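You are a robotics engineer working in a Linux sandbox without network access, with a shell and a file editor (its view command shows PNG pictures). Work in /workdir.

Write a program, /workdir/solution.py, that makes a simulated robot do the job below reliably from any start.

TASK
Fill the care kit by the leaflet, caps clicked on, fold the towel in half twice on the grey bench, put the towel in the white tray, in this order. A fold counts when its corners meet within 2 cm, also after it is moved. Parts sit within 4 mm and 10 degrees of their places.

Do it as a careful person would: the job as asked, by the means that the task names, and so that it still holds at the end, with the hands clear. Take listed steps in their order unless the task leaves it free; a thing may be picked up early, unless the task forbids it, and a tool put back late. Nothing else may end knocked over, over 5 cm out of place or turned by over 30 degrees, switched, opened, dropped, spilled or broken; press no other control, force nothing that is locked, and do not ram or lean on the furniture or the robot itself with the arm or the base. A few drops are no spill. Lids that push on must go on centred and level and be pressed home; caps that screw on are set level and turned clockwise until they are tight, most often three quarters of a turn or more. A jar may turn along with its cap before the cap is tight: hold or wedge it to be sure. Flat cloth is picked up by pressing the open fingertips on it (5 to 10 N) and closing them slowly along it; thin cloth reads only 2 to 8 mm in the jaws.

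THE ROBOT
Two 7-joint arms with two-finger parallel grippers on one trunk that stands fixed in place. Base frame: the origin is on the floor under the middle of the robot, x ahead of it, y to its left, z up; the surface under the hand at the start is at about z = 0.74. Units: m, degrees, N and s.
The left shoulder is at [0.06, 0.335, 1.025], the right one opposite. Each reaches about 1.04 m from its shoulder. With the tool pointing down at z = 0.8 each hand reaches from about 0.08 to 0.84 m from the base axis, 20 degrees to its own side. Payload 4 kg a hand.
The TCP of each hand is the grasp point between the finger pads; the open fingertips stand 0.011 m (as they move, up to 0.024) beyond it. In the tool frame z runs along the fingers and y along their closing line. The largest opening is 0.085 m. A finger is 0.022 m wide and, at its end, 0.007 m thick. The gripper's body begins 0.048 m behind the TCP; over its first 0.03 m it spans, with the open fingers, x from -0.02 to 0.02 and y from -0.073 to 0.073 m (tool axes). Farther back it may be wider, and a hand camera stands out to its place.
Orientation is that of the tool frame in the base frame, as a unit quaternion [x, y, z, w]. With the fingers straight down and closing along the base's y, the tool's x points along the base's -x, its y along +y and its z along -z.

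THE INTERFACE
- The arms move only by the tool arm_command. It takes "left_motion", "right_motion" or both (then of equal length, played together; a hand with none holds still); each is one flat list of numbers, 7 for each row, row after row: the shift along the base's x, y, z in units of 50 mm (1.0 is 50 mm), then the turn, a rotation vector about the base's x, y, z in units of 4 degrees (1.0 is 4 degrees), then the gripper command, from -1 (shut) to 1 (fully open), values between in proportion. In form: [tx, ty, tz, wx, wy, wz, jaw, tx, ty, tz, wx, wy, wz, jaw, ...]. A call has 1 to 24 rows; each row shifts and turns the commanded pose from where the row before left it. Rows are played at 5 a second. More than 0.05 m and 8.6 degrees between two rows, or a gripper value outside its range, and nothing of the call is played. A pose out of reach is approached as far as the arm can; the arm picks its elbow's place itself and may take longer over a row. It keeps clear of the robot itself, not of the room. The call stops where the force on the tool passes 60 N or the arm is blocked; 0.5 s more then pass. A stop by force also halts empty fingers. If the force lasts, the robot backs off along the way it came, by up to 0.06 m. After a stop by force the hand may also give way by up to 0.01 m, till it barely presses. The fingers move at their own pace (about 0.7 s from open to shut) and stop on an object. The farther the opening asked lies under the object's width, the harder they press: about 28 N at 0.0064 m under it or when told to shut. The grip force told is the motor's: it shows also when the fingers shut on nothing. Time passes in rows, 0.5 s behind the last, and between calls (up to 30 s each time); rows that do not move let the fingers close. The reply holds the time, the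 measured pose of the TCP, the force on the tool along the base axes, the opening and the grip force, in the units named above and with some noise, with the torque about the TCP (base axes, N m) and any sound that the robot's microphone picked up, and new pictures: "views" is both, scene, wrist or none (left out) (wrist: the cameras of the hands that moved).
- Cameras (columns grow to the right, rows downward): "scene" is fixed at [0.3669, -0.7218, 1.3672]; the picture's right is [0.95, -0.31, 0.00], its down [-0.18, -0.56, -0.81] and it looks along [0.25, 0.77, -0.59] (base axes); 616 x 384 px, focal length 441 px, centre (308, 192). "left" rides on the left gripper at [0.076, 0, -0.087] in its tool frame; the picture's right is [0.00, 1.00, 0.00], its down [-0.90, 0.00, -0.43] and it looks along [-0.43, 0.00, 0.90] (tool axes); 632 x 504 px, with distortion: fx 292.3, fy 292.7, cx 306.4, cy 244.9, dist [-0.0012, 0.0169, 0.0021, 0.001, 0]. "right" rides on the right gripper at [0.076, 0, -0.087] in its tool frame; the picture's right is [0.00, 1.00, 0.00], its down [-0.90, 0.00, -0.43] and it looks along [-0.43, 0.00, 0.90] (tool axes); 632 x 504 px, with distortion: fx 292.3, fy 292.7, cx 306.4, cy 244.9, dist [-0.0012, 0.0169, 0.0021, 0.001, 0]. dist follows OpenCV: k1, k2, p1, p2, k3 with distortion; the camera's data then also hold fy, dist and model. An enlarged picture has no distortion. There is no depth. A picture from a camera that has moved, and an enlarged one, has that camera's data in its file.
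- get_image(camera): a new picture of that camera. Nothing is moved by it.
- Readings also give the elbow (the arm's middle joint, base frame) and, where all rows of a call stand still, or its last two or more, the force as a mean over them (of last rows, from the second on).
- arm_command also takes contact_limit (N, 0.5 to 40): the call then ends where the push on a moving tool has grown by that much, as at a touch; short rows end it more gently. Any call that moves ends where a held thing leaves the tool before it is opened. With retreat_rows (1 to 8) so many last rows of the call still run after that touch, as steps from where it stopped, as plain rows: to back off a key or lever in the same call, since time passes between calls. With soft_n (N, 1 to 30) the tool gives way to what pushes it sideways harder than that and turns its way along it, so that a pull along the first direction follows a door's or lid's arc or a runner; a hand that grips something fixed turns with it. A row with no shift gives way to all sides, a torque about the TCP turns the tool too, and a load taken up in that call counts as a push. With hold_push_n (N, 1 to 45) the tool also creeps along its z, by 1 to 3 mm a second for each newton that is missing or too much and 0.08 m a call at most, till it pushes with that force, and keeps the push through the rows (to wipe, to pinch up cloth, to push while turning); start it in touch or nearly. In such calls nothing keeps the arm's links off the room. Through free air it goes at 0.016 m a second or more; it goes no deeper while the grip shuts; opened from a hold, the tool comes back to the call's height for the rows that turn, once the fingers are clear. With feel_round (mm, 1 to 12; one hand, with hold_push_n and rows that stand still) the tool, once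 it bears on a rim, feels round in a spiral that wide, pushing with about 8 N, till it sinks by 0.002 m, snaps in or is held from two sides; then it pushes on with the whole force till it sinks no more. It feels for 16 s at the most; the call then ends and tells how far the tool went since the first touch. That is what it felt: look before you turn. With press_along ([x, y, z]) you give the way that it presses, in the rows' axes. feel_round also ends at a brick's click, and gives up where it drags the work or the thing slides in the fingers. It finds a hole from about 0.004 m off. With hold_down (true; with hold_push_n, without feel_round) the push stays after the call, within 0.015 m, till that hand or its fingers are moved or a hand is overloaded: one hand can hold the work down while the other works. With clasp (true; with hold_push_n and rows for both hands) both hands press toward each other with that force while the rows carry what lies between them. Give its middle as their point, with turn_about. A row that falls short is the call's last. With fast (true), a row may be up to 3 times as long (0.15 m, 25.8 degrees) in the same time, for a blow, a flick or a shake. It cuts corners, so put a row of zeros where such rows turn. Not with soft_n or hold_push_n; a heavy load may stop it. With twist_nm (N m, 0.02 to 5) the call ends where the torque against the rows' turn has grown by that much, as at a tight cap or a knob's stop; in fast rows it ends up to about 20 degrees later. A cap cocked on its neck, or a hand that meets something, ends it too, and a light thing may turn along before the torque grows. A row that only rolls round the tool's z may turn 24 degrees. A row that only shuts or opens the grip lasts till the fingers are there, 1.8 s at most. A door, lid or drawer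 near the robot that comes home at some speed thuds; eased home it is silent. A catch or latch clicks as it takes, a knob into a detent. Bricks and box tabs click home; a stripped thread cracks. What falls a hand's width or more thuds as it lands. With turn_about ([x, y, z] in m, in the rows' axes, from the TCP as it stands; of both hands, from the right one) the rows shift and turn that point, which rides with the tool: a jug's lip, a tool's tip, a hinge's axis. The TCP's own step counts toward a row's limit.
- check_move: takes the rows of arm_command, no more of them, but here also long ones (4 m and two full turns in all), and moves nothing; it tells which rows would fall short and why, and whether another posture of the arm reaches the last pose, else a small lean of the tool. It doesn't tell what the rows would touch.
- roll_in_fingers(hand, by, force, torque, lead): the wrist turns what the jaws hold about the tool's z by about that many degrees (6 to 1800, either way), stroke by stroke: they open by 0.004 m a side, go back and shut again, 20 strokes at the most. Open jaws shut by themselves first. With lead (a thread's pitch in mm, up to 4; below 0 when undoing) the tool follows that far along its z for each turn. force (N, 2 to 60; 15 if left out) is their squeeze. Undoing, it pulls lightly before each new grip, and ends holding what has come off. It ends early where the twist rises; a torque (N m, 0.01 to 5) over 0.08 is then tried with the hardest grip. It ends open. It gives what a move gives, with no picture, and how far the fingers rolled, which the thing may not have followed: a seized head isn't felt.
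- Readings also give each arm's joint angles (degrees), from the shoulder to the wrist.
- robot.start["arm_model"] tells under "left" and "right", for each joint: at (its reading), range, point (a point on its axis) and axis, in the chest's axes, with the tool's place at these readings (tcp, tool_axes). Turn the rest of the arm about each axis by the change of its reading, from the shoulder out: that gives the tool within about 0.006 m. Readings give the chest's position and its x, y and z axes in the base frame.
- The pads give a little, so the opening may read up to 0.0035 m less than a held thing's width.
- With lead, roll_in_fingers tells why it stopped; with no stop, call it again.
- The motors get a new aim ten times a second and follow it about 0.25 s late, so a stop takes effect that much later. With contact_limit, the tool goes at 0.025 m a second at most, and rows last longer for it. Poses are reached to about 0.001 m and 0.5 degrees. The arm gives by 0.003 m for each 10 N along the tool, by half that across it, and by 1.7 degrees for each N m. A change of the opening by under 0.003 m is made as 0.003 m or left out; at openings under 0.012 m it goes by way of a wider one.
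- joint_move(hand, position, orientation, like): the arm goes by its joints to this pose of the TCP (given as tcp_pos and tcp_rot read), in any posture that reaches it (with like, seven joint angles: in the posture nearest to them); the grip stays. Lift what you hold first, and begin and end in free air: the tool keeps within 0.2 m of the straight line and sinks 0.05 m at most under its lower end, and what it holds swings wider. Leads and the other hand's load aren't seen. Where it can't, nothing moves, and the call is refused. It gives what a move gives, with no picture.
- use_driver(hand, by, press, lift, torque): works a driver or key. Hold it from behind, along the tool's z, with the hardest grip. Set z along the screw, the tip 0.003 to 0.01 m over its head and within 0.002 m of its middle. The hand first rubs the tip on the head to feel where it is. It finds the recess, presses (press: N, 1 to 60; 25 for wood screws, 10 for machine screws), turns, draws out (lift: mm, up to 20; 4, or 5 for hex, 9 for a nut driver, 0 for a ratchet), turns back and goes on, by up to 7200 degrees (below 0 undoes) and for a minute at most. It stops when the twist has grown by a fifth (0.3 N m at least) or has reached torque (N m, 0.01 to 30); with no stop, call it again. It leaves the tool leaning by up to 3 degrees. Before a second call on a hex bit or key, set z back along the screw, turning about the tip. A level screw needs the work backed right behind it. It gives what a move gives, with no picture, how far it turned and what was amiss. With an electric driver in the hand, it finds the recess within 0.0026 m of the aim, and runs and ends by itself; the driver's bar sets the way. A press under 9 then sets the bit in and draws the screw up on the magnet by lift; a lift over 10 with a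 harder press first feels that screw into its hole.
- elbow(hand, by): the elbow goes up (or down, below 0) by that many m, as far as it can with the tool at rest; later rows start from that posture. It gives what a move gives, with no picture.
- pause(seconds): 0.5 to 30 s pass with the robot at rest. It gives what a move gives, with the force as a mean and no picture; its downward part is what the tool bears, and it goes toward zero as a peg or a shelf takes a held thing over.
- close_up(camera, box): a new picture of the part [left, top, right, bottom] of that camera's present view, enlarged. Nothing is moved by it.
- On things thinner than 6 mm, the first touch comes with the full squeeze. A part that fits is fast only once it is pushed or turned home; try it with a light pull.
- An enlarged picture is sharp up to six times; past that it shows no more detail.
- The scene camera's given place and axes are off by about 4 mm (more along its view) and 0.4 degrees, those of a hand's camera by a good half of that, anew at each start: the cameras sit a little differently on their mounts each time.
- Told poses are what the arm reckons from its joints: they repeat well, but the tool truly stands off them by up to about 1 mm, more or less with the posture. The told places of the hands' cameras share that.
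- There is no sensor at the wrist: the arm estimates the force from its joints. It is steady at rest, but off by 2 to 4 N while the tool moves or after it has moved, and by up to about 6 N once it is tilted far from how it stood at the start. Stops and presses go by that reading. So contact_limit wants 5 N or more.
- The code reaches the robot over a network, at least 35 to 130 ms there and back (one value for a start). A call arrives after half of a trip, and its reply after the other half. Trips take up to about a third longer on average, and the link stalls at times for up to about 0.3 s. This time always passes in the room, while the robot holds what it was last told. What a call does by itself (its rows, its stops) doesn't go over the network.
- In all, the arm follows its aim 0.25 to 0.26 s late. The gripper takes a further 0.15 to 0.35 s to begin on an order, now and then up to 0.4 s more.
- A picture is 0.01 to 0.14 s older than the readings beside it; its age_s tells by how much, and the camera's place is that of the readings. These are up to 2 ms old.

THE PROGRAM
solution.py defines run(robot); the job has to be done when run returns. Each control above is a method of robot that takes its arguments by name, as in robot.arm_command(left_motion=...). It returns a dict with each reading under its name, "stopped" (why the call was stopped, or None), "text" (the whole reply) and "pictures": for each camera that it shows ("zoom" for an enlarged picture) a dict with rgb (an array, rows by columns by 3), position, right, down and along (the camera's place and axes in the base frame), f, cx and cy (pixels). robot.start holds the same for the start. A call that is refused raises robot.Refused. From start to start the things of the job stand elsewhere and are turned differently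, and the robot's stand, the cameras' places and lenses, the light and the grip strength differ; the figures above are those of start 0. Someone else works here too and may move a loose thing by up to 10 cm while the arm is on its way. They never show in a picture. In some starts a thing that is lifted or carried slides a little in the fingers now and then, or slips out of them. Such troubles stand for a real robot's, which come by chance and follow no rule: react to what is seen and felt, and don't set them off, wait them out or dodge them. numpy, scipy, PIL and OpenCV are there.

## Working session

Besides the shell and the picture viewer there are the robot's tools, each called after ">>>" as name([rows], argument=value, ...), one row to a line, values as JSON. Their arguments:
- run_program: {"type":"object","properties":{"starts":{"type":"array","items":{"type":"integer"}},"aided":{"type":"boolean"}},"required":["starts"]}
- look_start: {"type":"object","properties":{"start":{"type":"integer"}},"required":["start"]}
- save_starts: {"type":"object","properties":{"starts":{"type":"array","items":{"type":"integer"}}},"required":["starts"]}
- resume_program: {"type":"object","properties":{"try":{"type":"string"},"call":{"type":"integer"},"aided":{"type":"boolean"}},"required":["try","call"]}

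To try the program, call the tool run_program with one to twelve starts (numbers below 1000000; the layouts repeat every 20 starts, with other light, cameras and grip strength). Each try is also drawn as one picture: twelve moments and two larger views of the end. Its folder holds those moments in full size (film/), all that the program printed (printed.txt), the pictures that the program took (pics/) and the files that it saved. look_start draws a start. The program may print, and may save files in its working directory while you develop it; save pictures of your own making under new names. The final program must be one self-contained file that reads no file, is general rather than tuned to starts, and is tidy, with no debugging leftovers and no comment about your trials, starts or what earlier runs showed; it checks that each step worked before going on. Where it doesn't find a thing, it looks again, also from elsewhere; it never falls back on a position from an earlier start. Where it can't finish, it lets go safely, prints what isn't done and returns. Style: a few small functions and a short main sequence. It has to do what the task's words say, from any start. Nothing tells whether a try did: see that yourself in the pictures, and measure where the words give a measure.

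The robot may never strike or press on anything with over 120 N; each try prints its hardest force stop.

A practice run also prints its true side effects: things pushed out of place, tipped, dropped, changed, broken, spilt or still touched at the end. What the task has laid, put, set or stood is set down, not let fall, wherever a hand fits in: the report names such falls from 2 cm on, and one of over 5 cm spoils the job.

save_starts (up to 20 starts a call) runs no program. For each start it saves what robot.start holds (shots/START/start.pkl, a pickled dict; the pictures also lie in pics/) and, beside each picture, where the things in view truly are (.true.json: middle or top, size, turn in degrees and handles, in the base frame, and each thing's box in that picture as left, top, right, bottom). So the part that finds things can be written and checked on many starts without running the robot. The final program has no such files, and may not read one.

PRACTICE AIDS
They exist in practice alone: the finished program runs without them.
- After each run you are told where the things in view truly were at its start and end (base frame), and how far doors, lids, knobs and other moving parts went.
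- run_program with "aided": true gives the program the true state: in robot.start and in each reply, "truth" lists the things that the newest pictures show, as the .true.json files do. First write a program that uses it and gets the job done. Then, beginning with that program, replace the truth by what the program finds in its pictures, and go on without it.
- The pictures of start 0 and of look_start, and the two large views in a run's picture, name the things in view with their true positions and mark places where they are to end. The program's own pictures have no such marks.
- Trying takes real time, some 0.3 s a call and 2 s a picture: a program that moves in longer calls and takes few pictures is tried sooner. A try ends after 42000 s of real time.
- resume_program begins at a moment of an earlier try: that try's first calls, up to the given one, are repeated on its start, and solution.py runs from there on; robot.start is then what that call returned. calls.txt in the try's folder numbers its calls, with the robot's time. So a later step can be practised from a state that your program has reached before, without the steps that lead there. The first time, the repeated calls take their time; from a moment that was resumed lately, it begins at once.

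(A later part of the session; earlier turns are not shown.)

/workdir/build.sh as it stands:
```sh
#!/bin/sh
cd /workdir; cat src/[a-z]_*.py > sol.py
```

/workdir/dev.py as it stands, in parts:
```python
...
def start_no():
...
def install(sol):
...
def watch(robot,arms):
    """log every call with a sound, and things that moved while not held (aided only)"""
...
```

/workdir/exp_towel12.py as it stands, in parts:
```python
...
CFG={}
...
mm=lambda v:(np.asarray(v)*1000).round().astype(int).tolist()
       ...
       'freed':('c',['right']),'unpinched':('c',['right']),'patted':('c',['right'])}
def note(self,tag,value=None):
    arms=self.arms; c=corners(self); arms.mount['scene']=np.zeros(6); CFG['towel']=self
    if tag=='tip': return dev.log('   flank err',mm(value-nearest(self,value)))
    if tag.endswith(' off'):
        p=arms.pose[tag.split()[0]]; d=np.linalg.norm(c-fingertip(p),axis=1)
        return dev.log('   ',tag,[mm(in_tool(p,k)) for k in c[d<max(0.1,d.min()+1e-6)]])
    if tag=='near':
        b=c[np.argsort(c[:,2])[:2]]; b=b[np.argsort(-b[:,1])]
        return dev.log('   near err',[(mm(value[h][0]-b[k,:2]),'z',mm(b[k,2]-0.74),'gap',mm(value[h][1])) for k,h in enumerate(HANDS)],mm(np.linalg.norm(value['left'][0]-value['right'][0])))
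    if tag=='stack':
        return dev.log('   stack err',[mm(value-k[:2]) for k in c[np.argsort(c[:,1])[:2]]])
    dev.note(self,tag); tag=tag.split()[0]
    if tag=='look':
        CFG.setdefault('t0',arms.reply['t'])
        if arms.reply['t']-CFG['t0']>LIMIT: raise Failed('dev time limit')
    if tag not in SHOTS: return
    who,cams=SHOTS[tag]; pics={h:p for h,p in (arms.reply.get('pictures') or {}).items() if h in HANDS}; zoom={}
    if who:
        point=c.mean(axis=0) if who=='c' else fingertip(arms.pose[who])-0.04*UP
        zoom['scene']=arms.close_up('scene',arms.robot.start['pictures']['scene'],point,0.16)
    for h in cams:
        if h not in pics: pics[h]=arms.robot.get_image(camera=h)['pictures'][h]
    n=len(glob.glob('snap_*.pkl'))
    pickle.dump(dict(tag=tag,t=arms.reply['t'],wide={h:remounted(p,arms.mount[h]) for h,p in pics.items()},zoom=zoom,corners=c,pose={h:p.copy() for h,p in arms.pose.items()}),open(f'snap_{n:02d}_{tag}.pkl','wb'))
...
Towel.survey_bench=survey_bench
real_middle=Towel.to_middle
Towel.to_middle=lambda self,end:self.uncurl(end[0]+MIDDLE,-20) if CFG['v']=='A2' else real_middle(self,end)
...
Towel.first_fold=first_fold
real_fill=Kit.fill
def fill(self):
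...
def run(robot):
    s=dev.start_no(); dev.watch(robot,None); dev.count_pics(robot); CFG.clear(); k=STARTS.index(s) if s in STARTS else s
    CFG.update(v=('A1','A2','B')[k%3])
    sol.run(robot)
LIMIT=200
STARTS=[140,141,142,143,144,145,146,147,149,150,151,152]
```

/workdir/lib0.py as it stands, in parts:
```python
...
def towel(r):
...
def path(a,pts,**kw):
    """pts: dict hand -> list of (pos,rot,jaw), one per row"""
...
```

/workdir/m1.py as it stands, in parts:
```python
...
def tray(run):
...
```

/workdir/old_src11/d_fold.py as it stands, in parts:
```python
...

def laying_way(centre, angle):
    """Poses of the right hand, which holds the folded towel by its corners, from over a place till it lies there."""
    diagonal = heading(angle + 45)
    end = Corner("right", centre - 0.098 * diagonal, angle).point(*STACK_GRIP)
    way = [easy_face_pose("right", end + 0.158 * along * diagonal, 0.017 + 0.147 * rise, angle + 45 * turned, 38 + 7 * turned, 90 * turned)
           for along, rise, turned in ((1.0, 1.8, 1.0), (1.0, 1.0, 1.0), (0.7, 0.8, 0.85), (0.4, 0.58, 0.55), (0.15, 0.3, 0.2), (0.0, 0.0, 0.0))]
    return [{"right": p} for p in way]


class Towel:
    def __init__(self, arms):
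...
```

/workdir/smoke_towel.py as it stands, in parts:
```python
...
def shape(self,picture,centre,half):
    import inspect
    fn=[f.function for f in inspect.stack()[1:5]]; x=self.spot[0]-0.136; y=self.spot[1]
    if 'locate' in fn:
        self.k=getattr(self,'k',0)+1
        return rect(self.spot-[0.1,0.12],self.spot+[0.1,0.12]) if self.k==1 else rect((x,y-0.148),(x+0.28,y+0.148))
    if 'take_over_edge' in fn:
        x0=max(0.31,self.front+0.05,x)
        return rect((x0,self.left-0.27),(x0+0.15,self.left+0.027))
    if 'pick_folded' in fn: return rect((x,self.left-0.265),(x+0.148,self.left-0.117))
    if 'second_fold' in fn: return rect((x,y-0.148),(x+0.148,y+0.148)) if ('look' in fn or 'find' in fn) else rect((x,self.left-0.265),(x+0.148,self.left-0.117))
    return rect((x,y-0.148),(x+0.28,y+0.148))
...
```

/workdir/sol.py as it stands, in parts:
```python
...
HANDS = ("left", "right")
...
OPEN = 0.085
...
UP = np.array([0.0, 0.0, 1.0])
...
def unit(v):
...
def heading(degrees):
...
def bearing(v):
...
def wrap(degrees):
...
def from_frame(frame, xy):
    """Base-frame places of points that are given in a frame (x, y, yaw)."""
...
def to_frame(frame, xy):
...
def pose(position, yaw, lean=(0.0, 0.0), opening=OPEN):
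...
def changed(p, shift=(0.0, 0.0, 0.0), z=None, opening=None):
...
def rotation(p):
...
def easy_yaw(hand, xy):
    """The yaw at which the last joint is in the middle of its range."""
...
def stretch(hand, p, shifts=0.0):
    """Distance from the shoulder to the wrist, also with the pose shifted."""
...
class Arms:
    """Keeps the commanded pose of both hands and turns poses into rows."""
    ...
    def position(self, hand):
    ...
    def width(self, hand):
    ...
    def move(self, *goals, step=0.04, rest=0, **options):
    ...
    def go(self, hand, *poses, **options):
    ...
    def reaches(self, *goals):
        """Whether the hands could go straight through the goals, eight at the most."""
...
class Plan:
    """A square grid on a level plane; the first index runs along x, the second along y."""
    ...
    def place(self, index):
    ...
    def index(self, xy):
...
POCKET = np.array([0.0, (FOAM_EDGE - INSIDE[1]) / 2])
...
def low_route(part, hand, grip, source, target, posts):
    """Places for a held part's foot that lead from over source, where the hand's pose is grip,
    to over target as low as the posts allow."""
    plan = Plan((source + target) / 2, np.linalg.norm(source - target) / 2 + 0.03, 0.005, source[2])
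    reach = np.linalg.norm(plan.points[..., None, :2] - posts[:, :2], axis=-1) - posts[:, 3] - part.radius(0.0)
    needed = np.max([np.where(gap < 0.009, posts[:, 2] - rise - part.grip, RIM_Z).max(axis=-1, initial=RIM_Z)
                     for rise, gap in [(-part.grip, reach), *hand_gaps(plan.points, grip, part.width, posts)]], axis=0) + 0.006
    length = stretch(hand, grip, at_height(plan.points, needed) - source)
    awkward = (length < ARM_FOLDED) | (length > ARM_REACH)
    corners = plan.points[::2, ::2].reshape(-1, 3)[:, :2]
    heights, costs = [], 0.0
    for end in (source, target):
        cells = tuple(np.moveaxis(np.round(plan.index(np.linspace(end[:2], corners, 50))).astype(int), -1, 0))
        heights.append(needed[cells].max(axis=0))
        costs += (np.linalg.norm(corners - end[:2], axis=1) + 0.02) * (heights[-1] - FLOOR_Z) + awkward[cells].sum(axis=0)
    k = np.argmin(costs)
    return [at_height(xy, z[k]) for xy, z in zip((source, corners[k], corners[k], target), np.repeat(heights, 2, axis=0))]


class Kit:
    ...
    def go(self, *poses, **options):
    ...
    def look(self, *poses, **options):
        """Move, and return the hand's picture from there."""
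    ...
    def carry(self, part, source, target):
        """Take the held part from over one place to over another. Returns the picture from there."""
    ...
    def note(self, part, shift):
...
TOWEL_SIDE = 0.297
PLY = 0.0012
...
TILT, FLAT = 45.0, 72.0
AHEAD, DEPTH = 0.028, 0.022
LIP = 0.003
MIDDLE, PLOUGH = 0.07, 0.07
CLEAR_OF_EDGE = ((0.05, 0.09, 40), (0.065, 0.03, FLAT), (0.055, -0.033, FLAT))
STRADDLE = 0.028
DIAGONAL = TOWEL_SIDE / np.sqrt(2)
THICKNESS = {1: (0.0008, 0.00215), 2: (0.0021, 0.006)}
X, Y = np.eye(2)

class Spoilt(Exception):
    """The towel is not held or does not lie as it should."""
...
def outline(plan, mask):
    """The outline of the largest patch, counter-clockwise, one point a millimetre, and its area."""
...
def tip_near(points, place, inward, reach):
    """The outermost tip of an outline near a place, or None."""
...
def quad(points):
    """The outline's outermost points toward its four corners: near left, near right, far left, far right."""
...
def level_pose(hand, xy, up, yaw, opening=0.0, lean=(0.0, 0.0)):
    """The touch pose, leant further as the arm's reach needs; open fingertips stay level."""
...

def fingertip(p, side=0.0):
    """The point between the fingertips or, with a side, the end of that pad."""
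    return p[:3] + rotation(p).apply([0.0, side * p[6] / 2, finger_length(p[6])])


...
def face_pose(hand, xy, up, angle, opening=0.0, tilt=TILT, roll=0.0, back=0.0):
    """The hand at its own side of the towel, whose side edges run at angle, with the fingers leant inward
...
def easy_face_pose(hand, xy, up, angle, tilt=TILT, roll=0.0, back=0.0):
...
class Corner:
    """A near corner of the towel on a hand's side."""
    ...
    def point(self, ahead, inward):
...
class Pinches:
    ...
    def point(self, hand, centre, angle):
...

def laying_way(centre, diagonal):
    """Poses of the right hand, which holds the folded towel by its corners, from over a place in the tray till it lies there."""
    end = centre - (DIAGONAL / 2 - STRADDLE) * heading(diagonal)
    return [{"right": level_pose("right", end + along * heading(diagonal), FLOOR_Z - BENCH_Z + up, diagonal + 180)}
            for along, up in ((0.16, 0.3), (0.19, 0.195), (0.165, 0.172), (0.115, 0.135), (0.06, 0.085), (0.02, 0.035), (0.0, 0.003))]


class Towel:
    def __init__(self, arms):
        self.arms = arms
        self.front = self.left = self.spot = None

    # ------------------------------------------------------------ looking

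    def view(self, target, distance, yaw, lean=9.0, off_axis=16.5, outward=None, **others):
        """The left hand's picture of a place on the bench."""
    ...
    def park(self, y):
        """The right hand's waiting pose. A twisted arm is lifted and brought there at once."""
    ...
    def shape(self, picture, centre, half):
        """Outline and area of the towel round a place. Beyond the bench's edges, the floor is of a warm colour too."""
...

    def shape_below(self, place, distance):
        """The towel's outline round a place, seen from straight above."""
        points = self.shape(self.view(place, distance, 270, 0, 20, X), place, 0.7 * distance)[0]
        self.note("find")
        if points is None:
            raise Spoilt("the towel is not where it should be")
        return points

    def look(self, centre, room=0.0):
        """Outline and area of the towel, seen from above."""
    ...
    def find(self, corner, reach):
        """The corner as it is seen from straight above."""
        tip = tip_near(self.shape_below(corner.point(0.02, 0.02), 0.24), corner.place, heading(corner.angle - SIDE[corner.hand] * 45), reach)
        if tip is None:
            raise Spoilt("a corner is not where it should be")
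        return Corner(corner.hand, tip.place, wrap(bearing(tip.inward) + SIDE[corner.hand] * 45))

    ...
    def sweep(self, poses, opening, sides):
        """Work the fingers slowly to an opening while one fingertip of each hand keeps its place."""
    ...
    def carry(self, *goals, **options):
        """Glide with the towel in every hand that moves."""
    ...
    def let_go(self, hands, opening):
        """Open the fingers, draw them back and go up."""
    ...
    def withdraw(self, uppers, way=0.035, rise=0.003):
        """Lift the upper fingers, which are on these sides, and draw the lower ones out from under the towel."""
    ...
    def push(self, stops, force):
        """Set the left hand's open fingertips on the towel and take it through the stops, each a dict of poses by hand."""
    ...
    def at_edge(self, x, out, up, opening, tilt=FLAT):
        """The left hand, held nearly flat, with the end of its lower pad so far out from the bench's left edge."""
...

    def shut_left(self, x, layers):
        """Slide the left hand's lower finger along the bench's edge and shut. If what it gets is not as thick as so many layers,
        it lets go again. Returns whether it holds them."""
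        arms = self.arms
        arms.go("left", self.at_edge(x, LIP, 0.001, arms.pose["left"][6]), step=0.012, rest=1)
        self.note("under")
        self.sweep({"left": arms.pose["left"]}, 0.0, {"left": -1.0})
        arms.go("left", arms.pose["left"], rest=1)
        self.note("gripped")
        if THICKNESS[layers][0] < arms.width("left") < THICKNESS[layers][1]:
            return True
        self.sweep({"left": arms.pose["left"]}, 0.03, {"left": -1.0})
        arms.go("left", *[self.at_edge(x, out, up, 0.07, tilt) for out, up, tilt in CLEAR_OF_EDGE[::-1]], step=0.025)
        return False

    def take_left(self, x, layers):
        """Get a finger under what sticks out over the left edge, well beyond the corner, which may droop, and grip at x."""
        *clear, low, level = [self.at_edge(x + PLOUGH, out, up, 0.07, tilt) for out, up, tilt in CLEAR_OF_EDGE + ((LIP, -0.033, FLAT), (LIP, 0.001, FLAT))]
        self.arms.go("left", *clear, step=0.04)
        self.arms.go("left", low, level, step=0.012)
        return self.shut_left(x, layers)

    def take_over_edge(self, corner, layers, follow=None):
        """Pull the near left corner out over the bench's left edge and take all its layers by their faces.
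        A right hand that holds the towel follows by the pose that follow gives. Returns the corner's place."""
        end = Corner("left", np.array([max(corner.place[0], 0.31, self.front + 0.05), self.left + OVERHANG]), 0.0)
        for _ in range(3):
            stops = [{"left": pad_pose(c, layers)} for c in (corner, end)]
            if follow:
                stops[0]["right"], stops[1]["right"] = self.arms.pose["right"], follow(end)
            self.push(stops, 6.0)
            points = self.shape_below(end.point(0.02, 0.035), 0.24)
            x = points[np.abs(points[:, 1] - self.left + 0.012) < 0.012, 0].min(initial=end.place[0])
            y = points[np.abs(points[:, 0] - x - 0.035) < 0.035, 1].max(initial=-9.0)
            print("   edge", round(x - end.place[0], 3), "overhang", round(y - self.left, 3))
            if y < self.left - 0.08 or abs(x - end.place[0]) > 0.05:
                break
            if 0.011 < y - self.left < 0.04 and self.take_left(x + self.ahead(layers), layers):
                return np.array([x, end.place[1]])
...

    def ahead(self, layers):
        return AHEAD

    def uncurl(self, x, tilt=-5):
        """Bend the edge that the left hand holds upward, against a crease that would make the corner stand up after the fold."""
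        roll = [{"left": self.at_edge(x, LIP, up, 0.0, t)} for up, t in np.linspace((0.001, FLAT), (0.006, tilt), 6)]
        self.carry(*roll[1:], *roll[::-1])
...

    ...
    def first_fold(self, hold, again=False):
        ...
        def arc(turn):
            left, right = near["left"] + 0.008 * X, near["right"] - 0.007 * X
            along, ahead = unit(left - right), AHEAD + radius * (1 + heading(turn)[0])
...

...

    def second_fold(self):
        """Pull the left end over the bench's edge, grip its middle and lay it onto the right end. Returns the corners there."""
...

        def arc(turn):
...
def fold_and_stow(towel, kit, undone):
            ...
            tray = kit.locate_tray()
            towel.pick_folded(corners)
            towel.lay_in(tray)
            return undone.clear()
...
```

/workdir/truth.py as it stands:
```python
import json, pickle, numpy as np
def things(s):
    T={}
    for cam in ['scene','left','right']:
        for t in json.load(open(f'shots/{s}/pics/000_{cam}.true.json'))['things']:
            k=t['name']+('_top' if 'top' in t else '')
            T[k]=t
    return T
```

```bash
cd /workdir && python3 - <<'E'
import re
p='src/c_towel.py'; s=open(p).read()
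s=s.replace('''MIDDLE, PLOUGH = 0.07, 0.07
CLEAR_OF_EDGE = ((0.05, 0.09, 40), (0.065, 0.03, FLAT), (0.055, -0.033, FLAT))
STRADDLE = 0.028
DIAGONAL = TOWEL_SIDE / np.sqrt(2)
THICKNESS = {1: (0.0008, 0.00215), 2: (0.0021, 0.006)}
''','''CLEAR_OF_EDGE = ((0.05, 0.09, 40), (0.065, 0.03, FLAT), (0.06, -0.04, 100))
WEDGE = ((0.001, -0.04, 100), (0.001, -0.024, 100), (0.008, -0.014, 100), (0.008, -0.006, 100), (0.0, 0.0, 100), (0.0, 0.001, FLAT))
STACK_ANGLE, STACK_OVERHANG, STACK_GRIP = -125.0, 0.04, (0.052, 0.036)
THICKNESS = {1: (0.0008, 0.00215), 2: (0.0021, 0.006), 4: (0.0036, 0.008)}
''')
s=s.replace('''def fingertip(p, side=0.0):''','''def turning_pose(corner):
    """The left hand with its open fingertips on both sides of the folded towel's diagonal."""
    return level_pose("left", corner.point(0.064, 0.064), 4 * PLY, 225 + corner.angle, OPEN)


def fingertip(p, side=0.0):''')
open(p,'w').write(s)

p='src/d_fold.py'; s=open(p).read()
a=s.index('def laying_way'); b=s.index('class Towel:')
s=s[:a]+'''def laying_way(centre, angle):
    """Poses of the right hand, which holds the folded towel by its corners, from over a place till it lies there."""
    diagonal = heading(angle + 45)
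    end = Corner("right", centre - 0.1 * diagonal, angle).point(*STACK_GRIP)
    way = [easy_face_pose("right", end + 0.158 * along * diagonal, 0.017 + 0.147 * rise, angle + 45 * turned, 38 + 7 * turned, 90 * turned)
           for along, rise, turned in ((1.0, 1.8, 1.0), (1.0, 1.0, 1.0), (0.7, 0.8, 0.85), (0.4, 0.58, 0.55), (0.15, 0.3, 0.2), (0.0, 0.0, 0.0))]
    return [{"right": p} for p in way]


'''+s[b:]
s=s.replace('''    def shape_below(self, place, distance):
        """The towel's outline round a place, seen from straight above."""
        points = self.shape(self.view(place, distance, 270, 0, 20, X), place, 0.7 * distance)[0]''','''    def shape_below(self, place, yaw=270):
        """The towel's outline round a place, seen from straight above."""
        points = self.shape(self.view(place, 0.24, yaw, 0, 20, X), place, 0.17)[0]''')
s=s.replace('self.shape_below(corner.point(0.02, 0.02), 0.24)','self.shape_below(corner.point(0.02, 0.02))')
s=s.replace('self.shape_below(end.point(0.02, 0.035), 0.24)','self.shape_below(end.point(0.02, 0.035))')
a=s.index('    def shut_left'); b=s.index('    def take_over_edge')
s=s[:a]+'''    def take_left(self, x, layers):
        """Wedge the left hand's lower finger under what droops over the left edge, and shut. If what it gets is not
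        as thick as so many layers, it lets go again. Returns whether it holds them."""
        arms, clear = self.arms, [self.at_edge(x, out, up, 0.078, tilt) for out, up, tilt in CLEAR_OF_EDGE]
        arms.go("left", *clear, step=0.04)
        arms.go("left", *[self.at_edge(x, LIP + out, up, 0.078, tilt) for out, up, tilt in WEDGE], step=0.012, rest=1)
        self.note("under")
        self.sweep({"left": arms.pose["left"]}, 0.0, {"left": -1.0})
        arms.go("left", arms.pose["left"], rest=1)
        self.note("gripped")
        if THICKNESS[layers][0] < arms.width("left") < THICKNESS[layers][1]:
            return True
        self.sweep({"left": arms.pose["left"]}, 0.03, {"left": -1.0})
        arms.go("left", *clear[::-1], step=0.025)
        return False

'''+s[b:]
s=s.replace('self.take_left(x + self.ahead(layers), layers)','self.take_left(x + AHEAD, layers)')
s=s.replace('''    def ahead(self, layers):
        return AHEAD

    def uncurl(self, x, tilt=-5):''','''    def uncurl(self, x):''').replace('(0.006, tilt), 6)','(0.006, -5), 6)')
s=s.replace('near["left"] + 0.008 * X, near["right"] - 0.007 * X','near["left"] + 0.009 * X, near["right"] - 0.01 * X')
a=s.index('    def second_fold')
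s=s[:a]+'''    def second_fold(self, peel=True):
        """Pull the left end over the bench's edge, grip its corners and lay them onto those of the right end. Returns these."""
        arms = self.arms
        points, area = self.look(self.spot - 0.075 * X, 0.3)
        corners = quad(points)
        self.note("FOLD1")
        print("quad", (corners * 1000).round().tolist(), np.round(cv2.minAreaRect((points * 1000).astype(np.float32))[1]), round(area, 4))
        angle = bearing(corners[0] - corners[1]) - 90
        end = self.take_over_edge(Corner("left", self.find(Corner("left", corners[0], angle), 0.03).place, angle), 2)
        self.uncurl(end[0] + AHEAD)
        self.note("left off")
        start, near = fingertip(arms.pose["left"])[:2], end - TOWEL_SIDE * Y + 0.012 * Y

        def over(share, aside, up, tilt, skew):
            angle = bearing(end - near) - 90
            goal = Corner("right", near, angle).point(AHEAD - 0.002, end[1] - start[1] + 0.008)
            return {"left": face_pose("left", start + share * (goal - start) + aside * X, up, share * angle + skew, 0.0, tilt)}

        def arc(turn):
            return over((1 - heading(turn)[0]) / 2, 0.0, 0.014 + 0.1 * heading(turn)[1], np.clip(90 - turn, -40, FLAT), 0.0)

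        self.carry(*([over(*node) for node in PEEL] if peel else map(arc, range(15, 106, 15))), rest=1, views="wrist")
        self.note("arc2")
        seen = tip_near(self.shape(arms.seen("left"), near, 0.16)[0], near, unit(X + Y), 0.06)
        near = seen.place if seen else near
        self.note("stack", near)
        self.carry(*map(arc, range(120, 181, 15)), speed=0.015, rest=1)
        self.note("over")
        self.withdraw({"left": -1.0})
        return Corner("right", near, bearing(end - near) - 90)

    # ------------------------------------------------------------ stowing

    def pick_folded(self, corners):
        """Turn the folded towel till its corners stick out over the left edge, and take them with the left hand."""
        corners = self.find(corners, 0.04)
        self.note("FOLD2")
        end = Corner("right", np.array([corners.place[0] + 0.05, self.left + STACK_OVERHANG]), STACK_ANGLE)
        slopes = [heading(STACK_ANGLE + turn)[0] / heading(STACK_ANGLE + turn)[1] for turn in (0, 90)]
        for _ in range(3):
            self.push([{"left": turning_pose(c)} for c in (corners, end)], 6.0)
            points = self.shape_below(end.place - 0.04 * Y, 90)
            chord = points[np.abs(points[:, 1] - self.left + 0.004) < 0.001, 0]
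            if len(chord) < 2:
                break
            out = np.ptp(chord) / np.ptp(slopes)
            corners = Corner("right", np.array([chord.min() + out * slopes[0], self.left - 0.004 + out]), STACK_ANGLE)
            self.note("tipxy", corners.place)
            if abs(corners.place[1] - end.place[1]) < 0.008 and self.take_left(corners.place[0] + 0.004, 4):
                return corners.place[1] - self.left - LIP
        raise Spoilt("the left hand did not get the folded towel")

    def hand_over(self, depth):
        """Lift the folded towel, which the left hand holds so deep, and pass it to the right hand."""
        arms = self.arms
        self.note("left off")
        start, top = fingertip(arms.pose["left"])[:2], np.array([max(0.42, self.front + 0.13), self.left - 0.17])
        self.carry(*[{"left": face_pose("left", start + share * (top - start), up, 0.0, 0.0, tilt, roll)} for share, up, tilt, roll in (
            (0.0, 0.02, FLAT, 0), (0.1, 0.07, FLAT, 0), (0.3, 0.14, 60, 10), (0.5, 0.21, 30, 45), (1.0, 0.29, STACK_ANGLE + 135, 90))], speed=0.03)
        tip = fingertip(arms.pose["left"]) + rotation(arms.pose["left"]).apply([-0.004, 0.0, -depth])
        grip = face_pose("right", top, 0.29, 0.0, 0.0, 45, 90)
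        grip = changed(grip, tip + rotation(grip).apply([STACK_GRIP[0], 0.0, STACK_GRIP[1]]) - fingertip(grip))
        arms.go("right", changed(grip, rotation(grip).apply(-0.07 * UP), opening=0.07), step=0.05)
        self.note("offered")
        arms.go("right", changed(grip, opening=0.07), step=0.02, rest=1)
        arms.go("right", grip, rest=1)
        self.note("both")
        if arms.width("right") < THICKNESS[4][0]:
            self.let_go(["right"], 0.07)
            raise Spoilt("the right hand did not get all layers")
        self.let_go(["left"], 0.03)
        arms.go("left", changed(arms.pose["left"], 0.12 * np.r_[Y, 0.0]))
        self.note("passed")

    def lay_in(self, tray):
        """Lay the towel that hangs in the right hand into the tray's empty part, the hand clear of the foam's side."""
        arms, centre = self.arms, from_frame(tray, POCKET)
        easy = easy_yaw("right", centre)
        ways = [laying_way(centre, easy - 157 + wrap(tray[2] + side - easy + 157)) for side in (0, 90, -90)]

        def strain(way):
            poses = [goal["right"] for goal in way]
            return max(abs(stretch("right", p) - 0.48) for p in poses) + max(abs(p[3] - easy) for p in poses) / 1500

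        print("ways", [round(strain(way), 2) for way in ways])
        way = next((way for way in sorted(ways, key=strain) if arms.reaches(*way) or print("   way", arms.checked[:300])), None)
        if way is None:
            raise Spoilt("the tray is out of reach")
        self.carry(way[0], speed=0.03, rest=2)
        self.note("overtray")
        self.carry(*way[1:], speed=0.018, rest=1)
        self.note("laid")
        self.withdraw({"right": -1.0}, 0.045, 0.01)
'''
open(p,'w').write(s)
p='src/c_towel.py'; s=open(p).read()
s=s.replace('STACK_ANGLE, STACK_OVERHANG','PEEL = ((0.03, 0.005, 0.035, 45, 0), (0.12, 0.02, 0.055, 5, 20), (0.27, 0.035, 0.06, -30, 35), (0.45, 0.025, 0.085, -35, 20),\n        (0.63, 0.01, 0.105, -25, 5))\nSTACK_ANGLE, STACK_OVERHANG')
open(p,'w').write(s)
p='src/e_main.py'; s=open(p).read()
s=s.replace("            towel.pick_folded(corners)\n","            towel.hand_over(towel.pick_folded(corners))\n")
open(p,'w').write(s)
p='src/b_kit.py'; s=open(p).read()
s=s.replace("posts)]], axis=0) + 0.006","posts)]], axis=0) + 0.01")
open(p,'w').write(s)
E
./build.sh && python3 - <<'E'
import sys; sys.path.insert(0,'/workdir')
from sol import *
L=face_pose('left',np.array([0.42,0.2]),0.29,0,0,10,90); print('left axes x,y,z',rotation(L).as_matrix().T.round(2))
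R=face_pose('right',np.array([0.42,0.2]),0.29,0,0,45,90); print('right axes',rotation(R).as_matrix().T.round(2))
L=face_pose('left',np.array([0.42,0.2]),0.0,0,0,72,0); print('left at edge',rotation(L).as_matrix().T.round(2))
R=face_pose('right',np.array([0.42,0.2]),0.0,0,0,38,0); print('right laid',rotation(R).as_matrix().T.round(2))
print([heading(STACK_ANGLE + turn)[0] / heading(STACK_ANGLE + turn)[1] for turn in (0, 90)])
E
```

```text
left axes x,y,z [[ 0.    0.98 -0.17]
 [ 1.   -0.    0.  ]
 [ 0.   -0.17 -0.98]]
right axes [[-0.   -0.71 -0.71]
 [-1.    0.    0.  ]
 [ 0.    0.71 -0.71]]
left at edge [[ 1.    0.    0.  ]
 [-0.   -0.31  0.95]
 [ 0.   -0.95 -0.31]]
right laid [[ 1.   -0.   -0.  ]
 [-0.   -0.79 -0.62]
 [ 0.    0.62 -0.79]]
[np.float64(0.7002075382097099), np.float64(-1.4281480067421146)]
```

```bash
cd /workdir && python3 - <<'E'
s=open('exp_towel12.py').read()
a=s.index("SHOTS={"); b=s.index("def note(")
s=s[:a]+"""SHOTS={'lifted':(None,[]),'gripped':('left',[]),'under':('left',['left']),'FOLD1':(None,[]),'FOLD2':(None,[]),'over':(None,['left']),'look':(None,[]),'END':('c',[]),
       'overtray':('right',[]),'laid':('right',[]),'off':('c',[]),'find':(None,[]),'arc':(None,[]),'arc2':('left',[]),'offered':('left',['right']),'passed':('right',[])}
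"""+s[b:]
s=s.replace("    if tag.endswith(' off'):","    if tag=='tipxy': return dev.log('   tip',mm(value[1]-self.left),'err',[mm(k[:2]-value) for k in c])\n    if tag.endswith(' off'):")
a=s.index("real_middle="); b=s.index("real_fill=")
s=s[:a]+"""real_uncurl=Towel.uncurl
Towel.uncurl=lambda self,x:real_uncurl(self,x) if 'U' in CFG['v'] else None
real_second=Towel.second_fold
Towel.second_fold=lambda self:real_second(self,'P' in CFG['v'])
"""+s[b:]
s=s.replace("('A1','A2','B')[k%3]","('UP','U-','-P','--')[k%4]").replace("STARTS=[140,141,142,143,144,145,146,147,149,150,151,152]","STARTS=[160,161,162,165,166,167,168,169,170,172,178,179]").replace("LIMIT=200","LIMIT=120")
open('exp_towel13.py','w').write(s)
s=open('smoke_towel.py').read()
s=s.replace("    if 'pick_folded' in fn: return","""    x=max(0.31,self.front+0.05,x)
    if 'pick_folded' in fn and 'find' not in fn:
        c=Corner('right',np.array([x+0.05,self.left+0.04]),STACK_ANGLE); plan=Plan(c.place,0.3,0.001,0.74); q=to_frame(np.r_[c.place,c.angle],plan.points)
        return outline(plan,((q>0)&(q<0.148)).all(axis=-1).astype(float))
    if 'pick_folded' in fn: return""")
open('smoke_towel.py','w').write(s)
E
python3 smoke_towel.py exp_towel13 0 6 7 10 18 17 2>&1 | cut -c1-700
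```

```text
0 99 220 {} GAPS {'rightgrip': 0.037, 'offered': 0.008, 'both': 0.01} LOW {'look area 0.0471l': -0.004, 'look area 0.0471r': -0.004, 'pressedl': -0.008, 'pressedr': -0.007, 'shutl': -0.002, 'shutr': -0.002, 'findl': -0.006, 'FOLD2l': 0.0} ['END']
6 99 215 {('tipxy', 'left'): (0.729, 0.729)} GAPS {'rightgrip': 0.037, 'offered': 0.008, 'both': 0.01} LOW {'look area 0.0471l': -0.004, 'look area 0.0471r': -0.004, 'pressedl': -0.008, 'pressedr': -0.007, 'shutl': -0.002, 'shutr': -0.002, 'findl': -0.006, 'FOLD2l': 0.0} ['END']
7 99 218 {} GAPS {'rightgrip': 0.037, 'offered': 0.008, 'both': 0.01} LOW {'look area 0.0471l': -0.004, 'look area 0.0471r': -0.004, 'pressedl': -0.007, 'pressedr': -0.007, 'shutl': -0.001, 'shutr': -0.001, 'findl': -0.006, 'FOLD2l': 0.0} ['END']
10 100 221 {} GAPS {'rightgrip': 0.037, 'offered': 0.008, 'both': 0.01} LOW {'look area 0.0471l': -0.004, 'look area 0.0471r': -0.004, 'pressedl': -0.007, 'pressedr': -0.007, 'shutl': -0.001, 'shutr': -0.001, 'findl': -0.006, 'FOLD2l': 0.0} ['END']
18 99 217 {} GAPS {'rightgrip': 0.037, 'offered': 0.008, 'both': 0.01} LOW {'look area 0.0471l': -0.004, 'look area 0.0471r': -0.004, 'pressedl': -0.008, 'pressedr': -0.007, 'shutl': -0.002, 'shutr': -0.002, 'findl': -0.006, 'FOLD2l': 0.0} ['END']
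17 100 218 {} GAPS {'rightgrip': 0.037, 'offered': 0.008, 'both': 0.01} LOW {'look area 0.0471l': -0.004, 'look area 0.0471r': -0.004, 'pressedl': -0.008, 'pressedr': -0.007, 'shutl': -0.002, 'shutr': -0.002, 'findl': -0.006, 'FOLD2l': 0.0} ['END']
```

```bash
cd /workdir && sed -i 's/(0.06, -0.04, 100))/(0.055, -0.04, 90))/' src/c_towel.py && ./build.sh && cat > exp_air.py <<'E'
import sys; sys.path.insert(0,'/workdir')
import sol, dev
from sol import *
dev.install(sol)
def run(robot):
    dev.watch(robot,None)
    arms=Arms(robot); t=Towel(arms); bx,by=dev.BENCH[dev.start_no()%20]; t.front,t.left=bx-0.396,by+0.6425
    Towel.note=lambda s,tag,v=None: dev.log(tag,arms.reply['t'],arms.reply['stopped'],*[(arms.reply[h+'_joint angles'],arms.reply[h+'_force'],((arms.position(h)-arms.pose[h][:3])*1000).round().tolist()) for h in HANDS])
    Towel.gripping=lambda s,h:True
    THICKNESS[4]=(-1,1)
    x=max(0.31,t.front+0.05)+0.05
    arms.move({'left':pose([x,t.left-0.1,1.0],180),'right':t.park(-0.55)},step=0.05)
    t.view(np.array([x,t.left]),0.24,90,0,20,X); t.note('view')
    t.take_left(x,4)
    t.hand_over(0.037)
    dev.log('done')
E
cp exp_air.py solution.py
```

```text
(no output)
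```

>>> run_program(starts=[6,10], aided=true)

```text
start 6: the program ran to its end; ended at 41 s after 14 calls; force stops 0; side effects: none; picture: runs/051_start6/film.png
truly, at the start (base frame, m): white tray middle [0.565, -0.218, 0.751], turned -14.0 degrees; lens mist bottle middle [0.624, -0.229, 0.781], turned -14.0 degrees; black dust blower middle [0.513, -0.203, 0.79], turned -14.0 degrees; anti-fog dropper middle [0.493, -0.259, 0.774], turned -14.0 degrees; seal grease pot middle [0.551, -0.274, 0.761], turned -14.0 degrees; purple lens brush middle [0.609, -0.289, 0.773], turned -14.0 degrees; yellow swab tube middle [0.573, -0.216, 0.775], turned -14.0 degrees; blue mist cap middle [0.473, -0.312, 0.756], turned -14.0 degrees; green dropper cap middle [0.603, -0.345, 0.754], turned -14.0 degrees; orange grease lid middle [0.519, -0.324, 0.749], turned -14.0 degrees; purple brush cap middle [0.564, -0.335, 0.757], turned -14.0 degrees; towel middle [0.511, 0.222, 0.769], its own corners [[0.609, 0.171, 0.744], [0.582, 0.27, 0.741], [0.433, 0.236, 0.742], [0.469, 0.169, 0.741]], 29% lying open; grey bench top [0.748, -0.186, 0.74], turned 90.0 degrees; white tray top [0.552, -0.271, 0.744], turned -14.0 degrees
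truly, at the end (base frame, m): white tray middle [0.565, -0.218, 0.751], turned -14.0 degrees; lens mist bottle middle [0.624, -0.229, 0.781], turned -14.0 degrees; black dust blower middle [0.513, -0.203, 0.79], turned -14.0 degrees; anti-fog dropper middle [0.493, -0.259, 0.774], turned -14.0 degrees; seal grease pot middle [0.551, -0.274, 0.761], turned -14.0 degrees; purple lens brush middle [0.609, -0.289, 0.773], turned -14.0 degrees; yellow swab tube middle [0.573, -0.216, 0.775], turned -14.0 degrees; blue mist cap middle [0.473, -0.312, 0.756], turned -14.0 degrees; green dropper cap middle [0.603, -0.345, 0.754], turned -14.0 degrees; orange grease lid middle [0.519, -0.324, 0.749], turned -14.0 degrees; purple brush cap middle [0.564, -0.335, 0.757], turned -14.0 degrees; towel middle [0.511, 0.222, 0.769], its own corners [[0.609, 0.171, 0.744], [0.582, 0.27, 0.741], [0.433, 0.236, 0.742], [0.469, 0.169, 0.741]], 29% lying open

start 10: the program ran to its end; ended at 41 s after 15 calls; force stops 0; side effects: none; picture: runs/051_start10/film.png
truly, at the start (base frame, m): white tray middle [0.36, -0.478, 0.751], turned 17.0 degrees; lens mist bottle middle [0.416, -0.457, 0.781], turned 17.0 degrees; black dust blower middle [0.308, -0.492, 0.79], turned 17.0 degrees; anti-fog dropper middle [0.32, -0.551, 0.774], turned 17.0 degrees; seal grease pot middle [0.377, -0.533, 0.761], turned 17.0 degrees; purple lens brush middle [0.434, -0.516, 0.773], turned 17.0 degrees; yellow swab tube middle [0.366, -0.472, 0.775], turned 17.0 degrees; blue mist cap middle [0.33, -0.606, 0.756], turned 17.0 degrees; green dropper cap middle [0.458, -0.567, 0.754], turned 17.0 degrees; orange grease lid middle [0.375, -0.593, 0.749], turned 17.0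 degrees; purple brush cap middle [0.42, -0.579, 0.757], turned 17.0 degrees; towel middle [0.396, -0.045, 0.769], its own corners [[0.502, -0.066, 0.744], [0.443, 0.029, 0.741], [0.315, -0.055, 0.741], [0.375, -0.122, 0.741]], 28% lying open; grey bench top [0.598, -0.386, 0.74], turned 90.0 degrees; white tray top [0.376, -0.531, 0.744], turned 17.0 degrees; teal t-shirt middle [0.607, -0.906, 0.772], its own corners (two of the hem, then the upper outer ends) [[0.593, -0.821, 0.742], [0.611, -0.898, 0.741], [0.509, -0.954, 0.741], [0.681, -0.849, 0.741]], the middle of its top edge [0.579, -0.996, 0.742], 21% lying open; care kit leaflet middle [0.721, -0.254, 0.873], turned -98.0 degrees
truly, at the end (base frame, m): white tray middle [0.36, -0.478, 0.751], turned 17.0 degrees; lens mist bottle middle [0.416, -0.457, 0.781], turned 17.0 degrees; black dust blower middle [0.308, -0.492, 0.79], turned 17.0 degrees; anti-fog dropper middle [0.32, -0.551, 0.774], turned 17.0 degrees; seal grease pot middle [0.377, -0.533, 0.761], turned 17.0 degrees; purple lens brush middle [0.434, -0.516, 0.773], turned 17.0 degrees; yellow swab tube middle [0.366, -0.472, 0.775], turned 17.0 degrees; blue mist cap middle [0.33, -0.606, 0.756], turned 17.0 degrees; green dropper cap middle [0.458, -0.567, 0.754], turned 17.0 degrees; orange grease lid middle [0.375, -0.593, 0.749], turned 17.0 degrees; purple brush cap middle [0.42, -0.579, 0.757], turned 17.0 degrees; towel middle [0.396, -0.045, 0.769], its own corners [[0.502, -0.066, 0.744], [0.443, 0.029, 0.741], [0.315, -0.055, 0.741], [0.375, -0.122, 0.741]], 28% lying open; grey bench top [0.598, -0.386, 0.74], turned 90.0 degrees; white tray top [0.376, -0.531, 0.744], turned 17.0 degrees
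```

```bash
cd /workdir && cat runs/051_start6/log.txt runs/051_start10/log.txt | cut -c1-260
```

```text
view 8.0 None ([-24.6, 26.5, 0.3, 103.1, -0.3, 50.4, 115.2], [-0.2, -0.6, -1.0], [-1.0, -0.0, -1.0]) ([-50.8, 28.5, -37.1, 79.8, 16.9, 77.4, 38.5], [-0.2, 0.1, -2.0], [0.0, 0.0, 0.0])
under 17.1 None ([-60.9, 77.8, -27.1, 72.0, -20.6, 87.7, 52.1], [0.2, 0.9, -2.8], [-0.0, -0.0, 0.0]) ([-50.8, 28.5, -37.1, 79.8, 16.9, 77.4, 38.5], [0.4, -0.8, -2.0], [0.0, 0.0, 0.0])
gripped 21.9 None ([-60.8, 82.8, -25.8, 65.0, -19.2, 90.8, 53.1], [1.9, 0.3, 1.1], [-0.0, -0.0, 1.0]) ([-50.8, 28.5, -37.1, 79.8, 16.9, 77.4, 38.5], [0.3, -0.8, -1.9], [0.0, 0.0, 0.0])
left off 21.9 None ([-60.8, 82.8, -25.8, 65.0, -19.2, 90.8, 53.1], [1.9, 0.3, 1.1], [-0.0, -0.0, 1.0]) ([-50.8, 28.5, -37.1, 79.8, 16.9, 77.4, 38.5], [0.3, -0.8, -1.9], [0.0, 0.0, 0.0])
offered 33.2 None ([-6.5, 16.0, -6.2, 86.8, -8.3, 77.3, -87.6], [0.8, 0.7, -1.7], [-0.0, -1.0, 2.0]) ([22.3, 35.9, -27.6, 72.4, -23.6, 45.7, -118.7], [-0.8, 2.1, 0.3], [0.0, 1.0, 0.0])
both 36.5 None ([-6.5, 16.0, -6.2, 86.8, -8.3, 77.3, -87.6], [0.7, 0.5, -1.6], [-0.0, -1.0, 1.0]) ([28.2, 42.2, -25.7, 70.0, -22.6, 40.1, -119.5], [-1.0, -0.1, 1.2], [1.0, 0.0, 0.0])
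passed 40.7 None ([-20.7, 18.4, -2.8, 65.3, -8.9, 99.2, -73.1], [2.1, 0.8, -0.7], [0.0, -1.0, 1.0]) ([28.2, 42.2, -25.7, 70.1, -22.6, 40.1, -119.5], [-0.3, -0.1, 1.3], [1.0, 0.0, 1.0])
done
view 9.1 None ([24.7, 12.8, 25.2, 126.0, -8.0, 42.8, 95.7], [-0.5, -0.5, 1.3], [0.0, 1.0, 1.0]) ([-35.6, 24.7, -12.3, 80.3, 5.3, 75.6, 47.9], [1.3, -0.5, -1.6], [1.0, 1.0, 0.0])
under 17.8 None ([-27.8, 66.9, 12.7, 116.0, -59.2, 80.8, 98.5], [-0.6, 0.1, 0.4], [0.0, 1.0, 2.0]) ([-35.6, 24.7, -12.3, 80.3, 5.3, 75.6, 47.9], [0.3, 0.2, 0.2], [1.0, 1.0, 0.0])
gripped 22.3 None ([-29.3, 71.8, 13.7, 111.0, -58.2, 81.6, 99.0], [0.0, 0.5, 0.4], [0.0, 1.0, 3.0]) ([-35.6, 24.7, -12.3, 80.3, 5.3, 75.6, 47.9], [0.2, 0.5, 0.1], [1.0, 1.0, 0.0])
left off 22.3 None ([-29.3, 71.8, 13.7, 111.0, -58.2, 81.6, 99.0], [0.0, 0.5, 0.4], [0.0, 1.0, 3.0]) ([-35.6, 24.7, -12.3, 80.3, 5.3, 75.6, 47.9], [0.2, 0.5, 0.1], [1.0, 1.0, 0.0])
offered 33.0 None ([62.9, 16.2, 47.5, 91.2, -21.9, 75.6, -101.8], [-0.2, -0.7, 1.5], [0.0, 1.0, 2.0]) ([4.6, 15.0, -18.0, 102.3, -46.5, 54.9, -86.5], [2.0, -0.1, 0.5], [1.0, 2.0, 1.0])
both 36.5 None ([62.8, 16.2, 47.5, 91.2, -21.9, 75.6, -101.8], [0.0, -0.5, 1.8], [0.0, 1.0, 2.0]) ([8.6, 21.6, -22.6, 104.4, -48.2, 42.7, -85.4], [0.8, 0.4, 0.1], [1.0, 1.0, 0.0])
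passed 41.3 None ([53.8, 8.4, 54.3, 81.3, -16.6, 93.5, -91.0], [1.2, -1.1, 0.5], [1.0, 1.0, 2.0]) ([8.7, 21.6, -22.6, 104.4, -48.2, 42.7, -85.5], [-0.1, 0.5, 0.0], [1.0, 1.0, 1.0])
done
```

```bash
cd /workdir
cp exp_towel13.py solution.py
```

```text
(no output)
```

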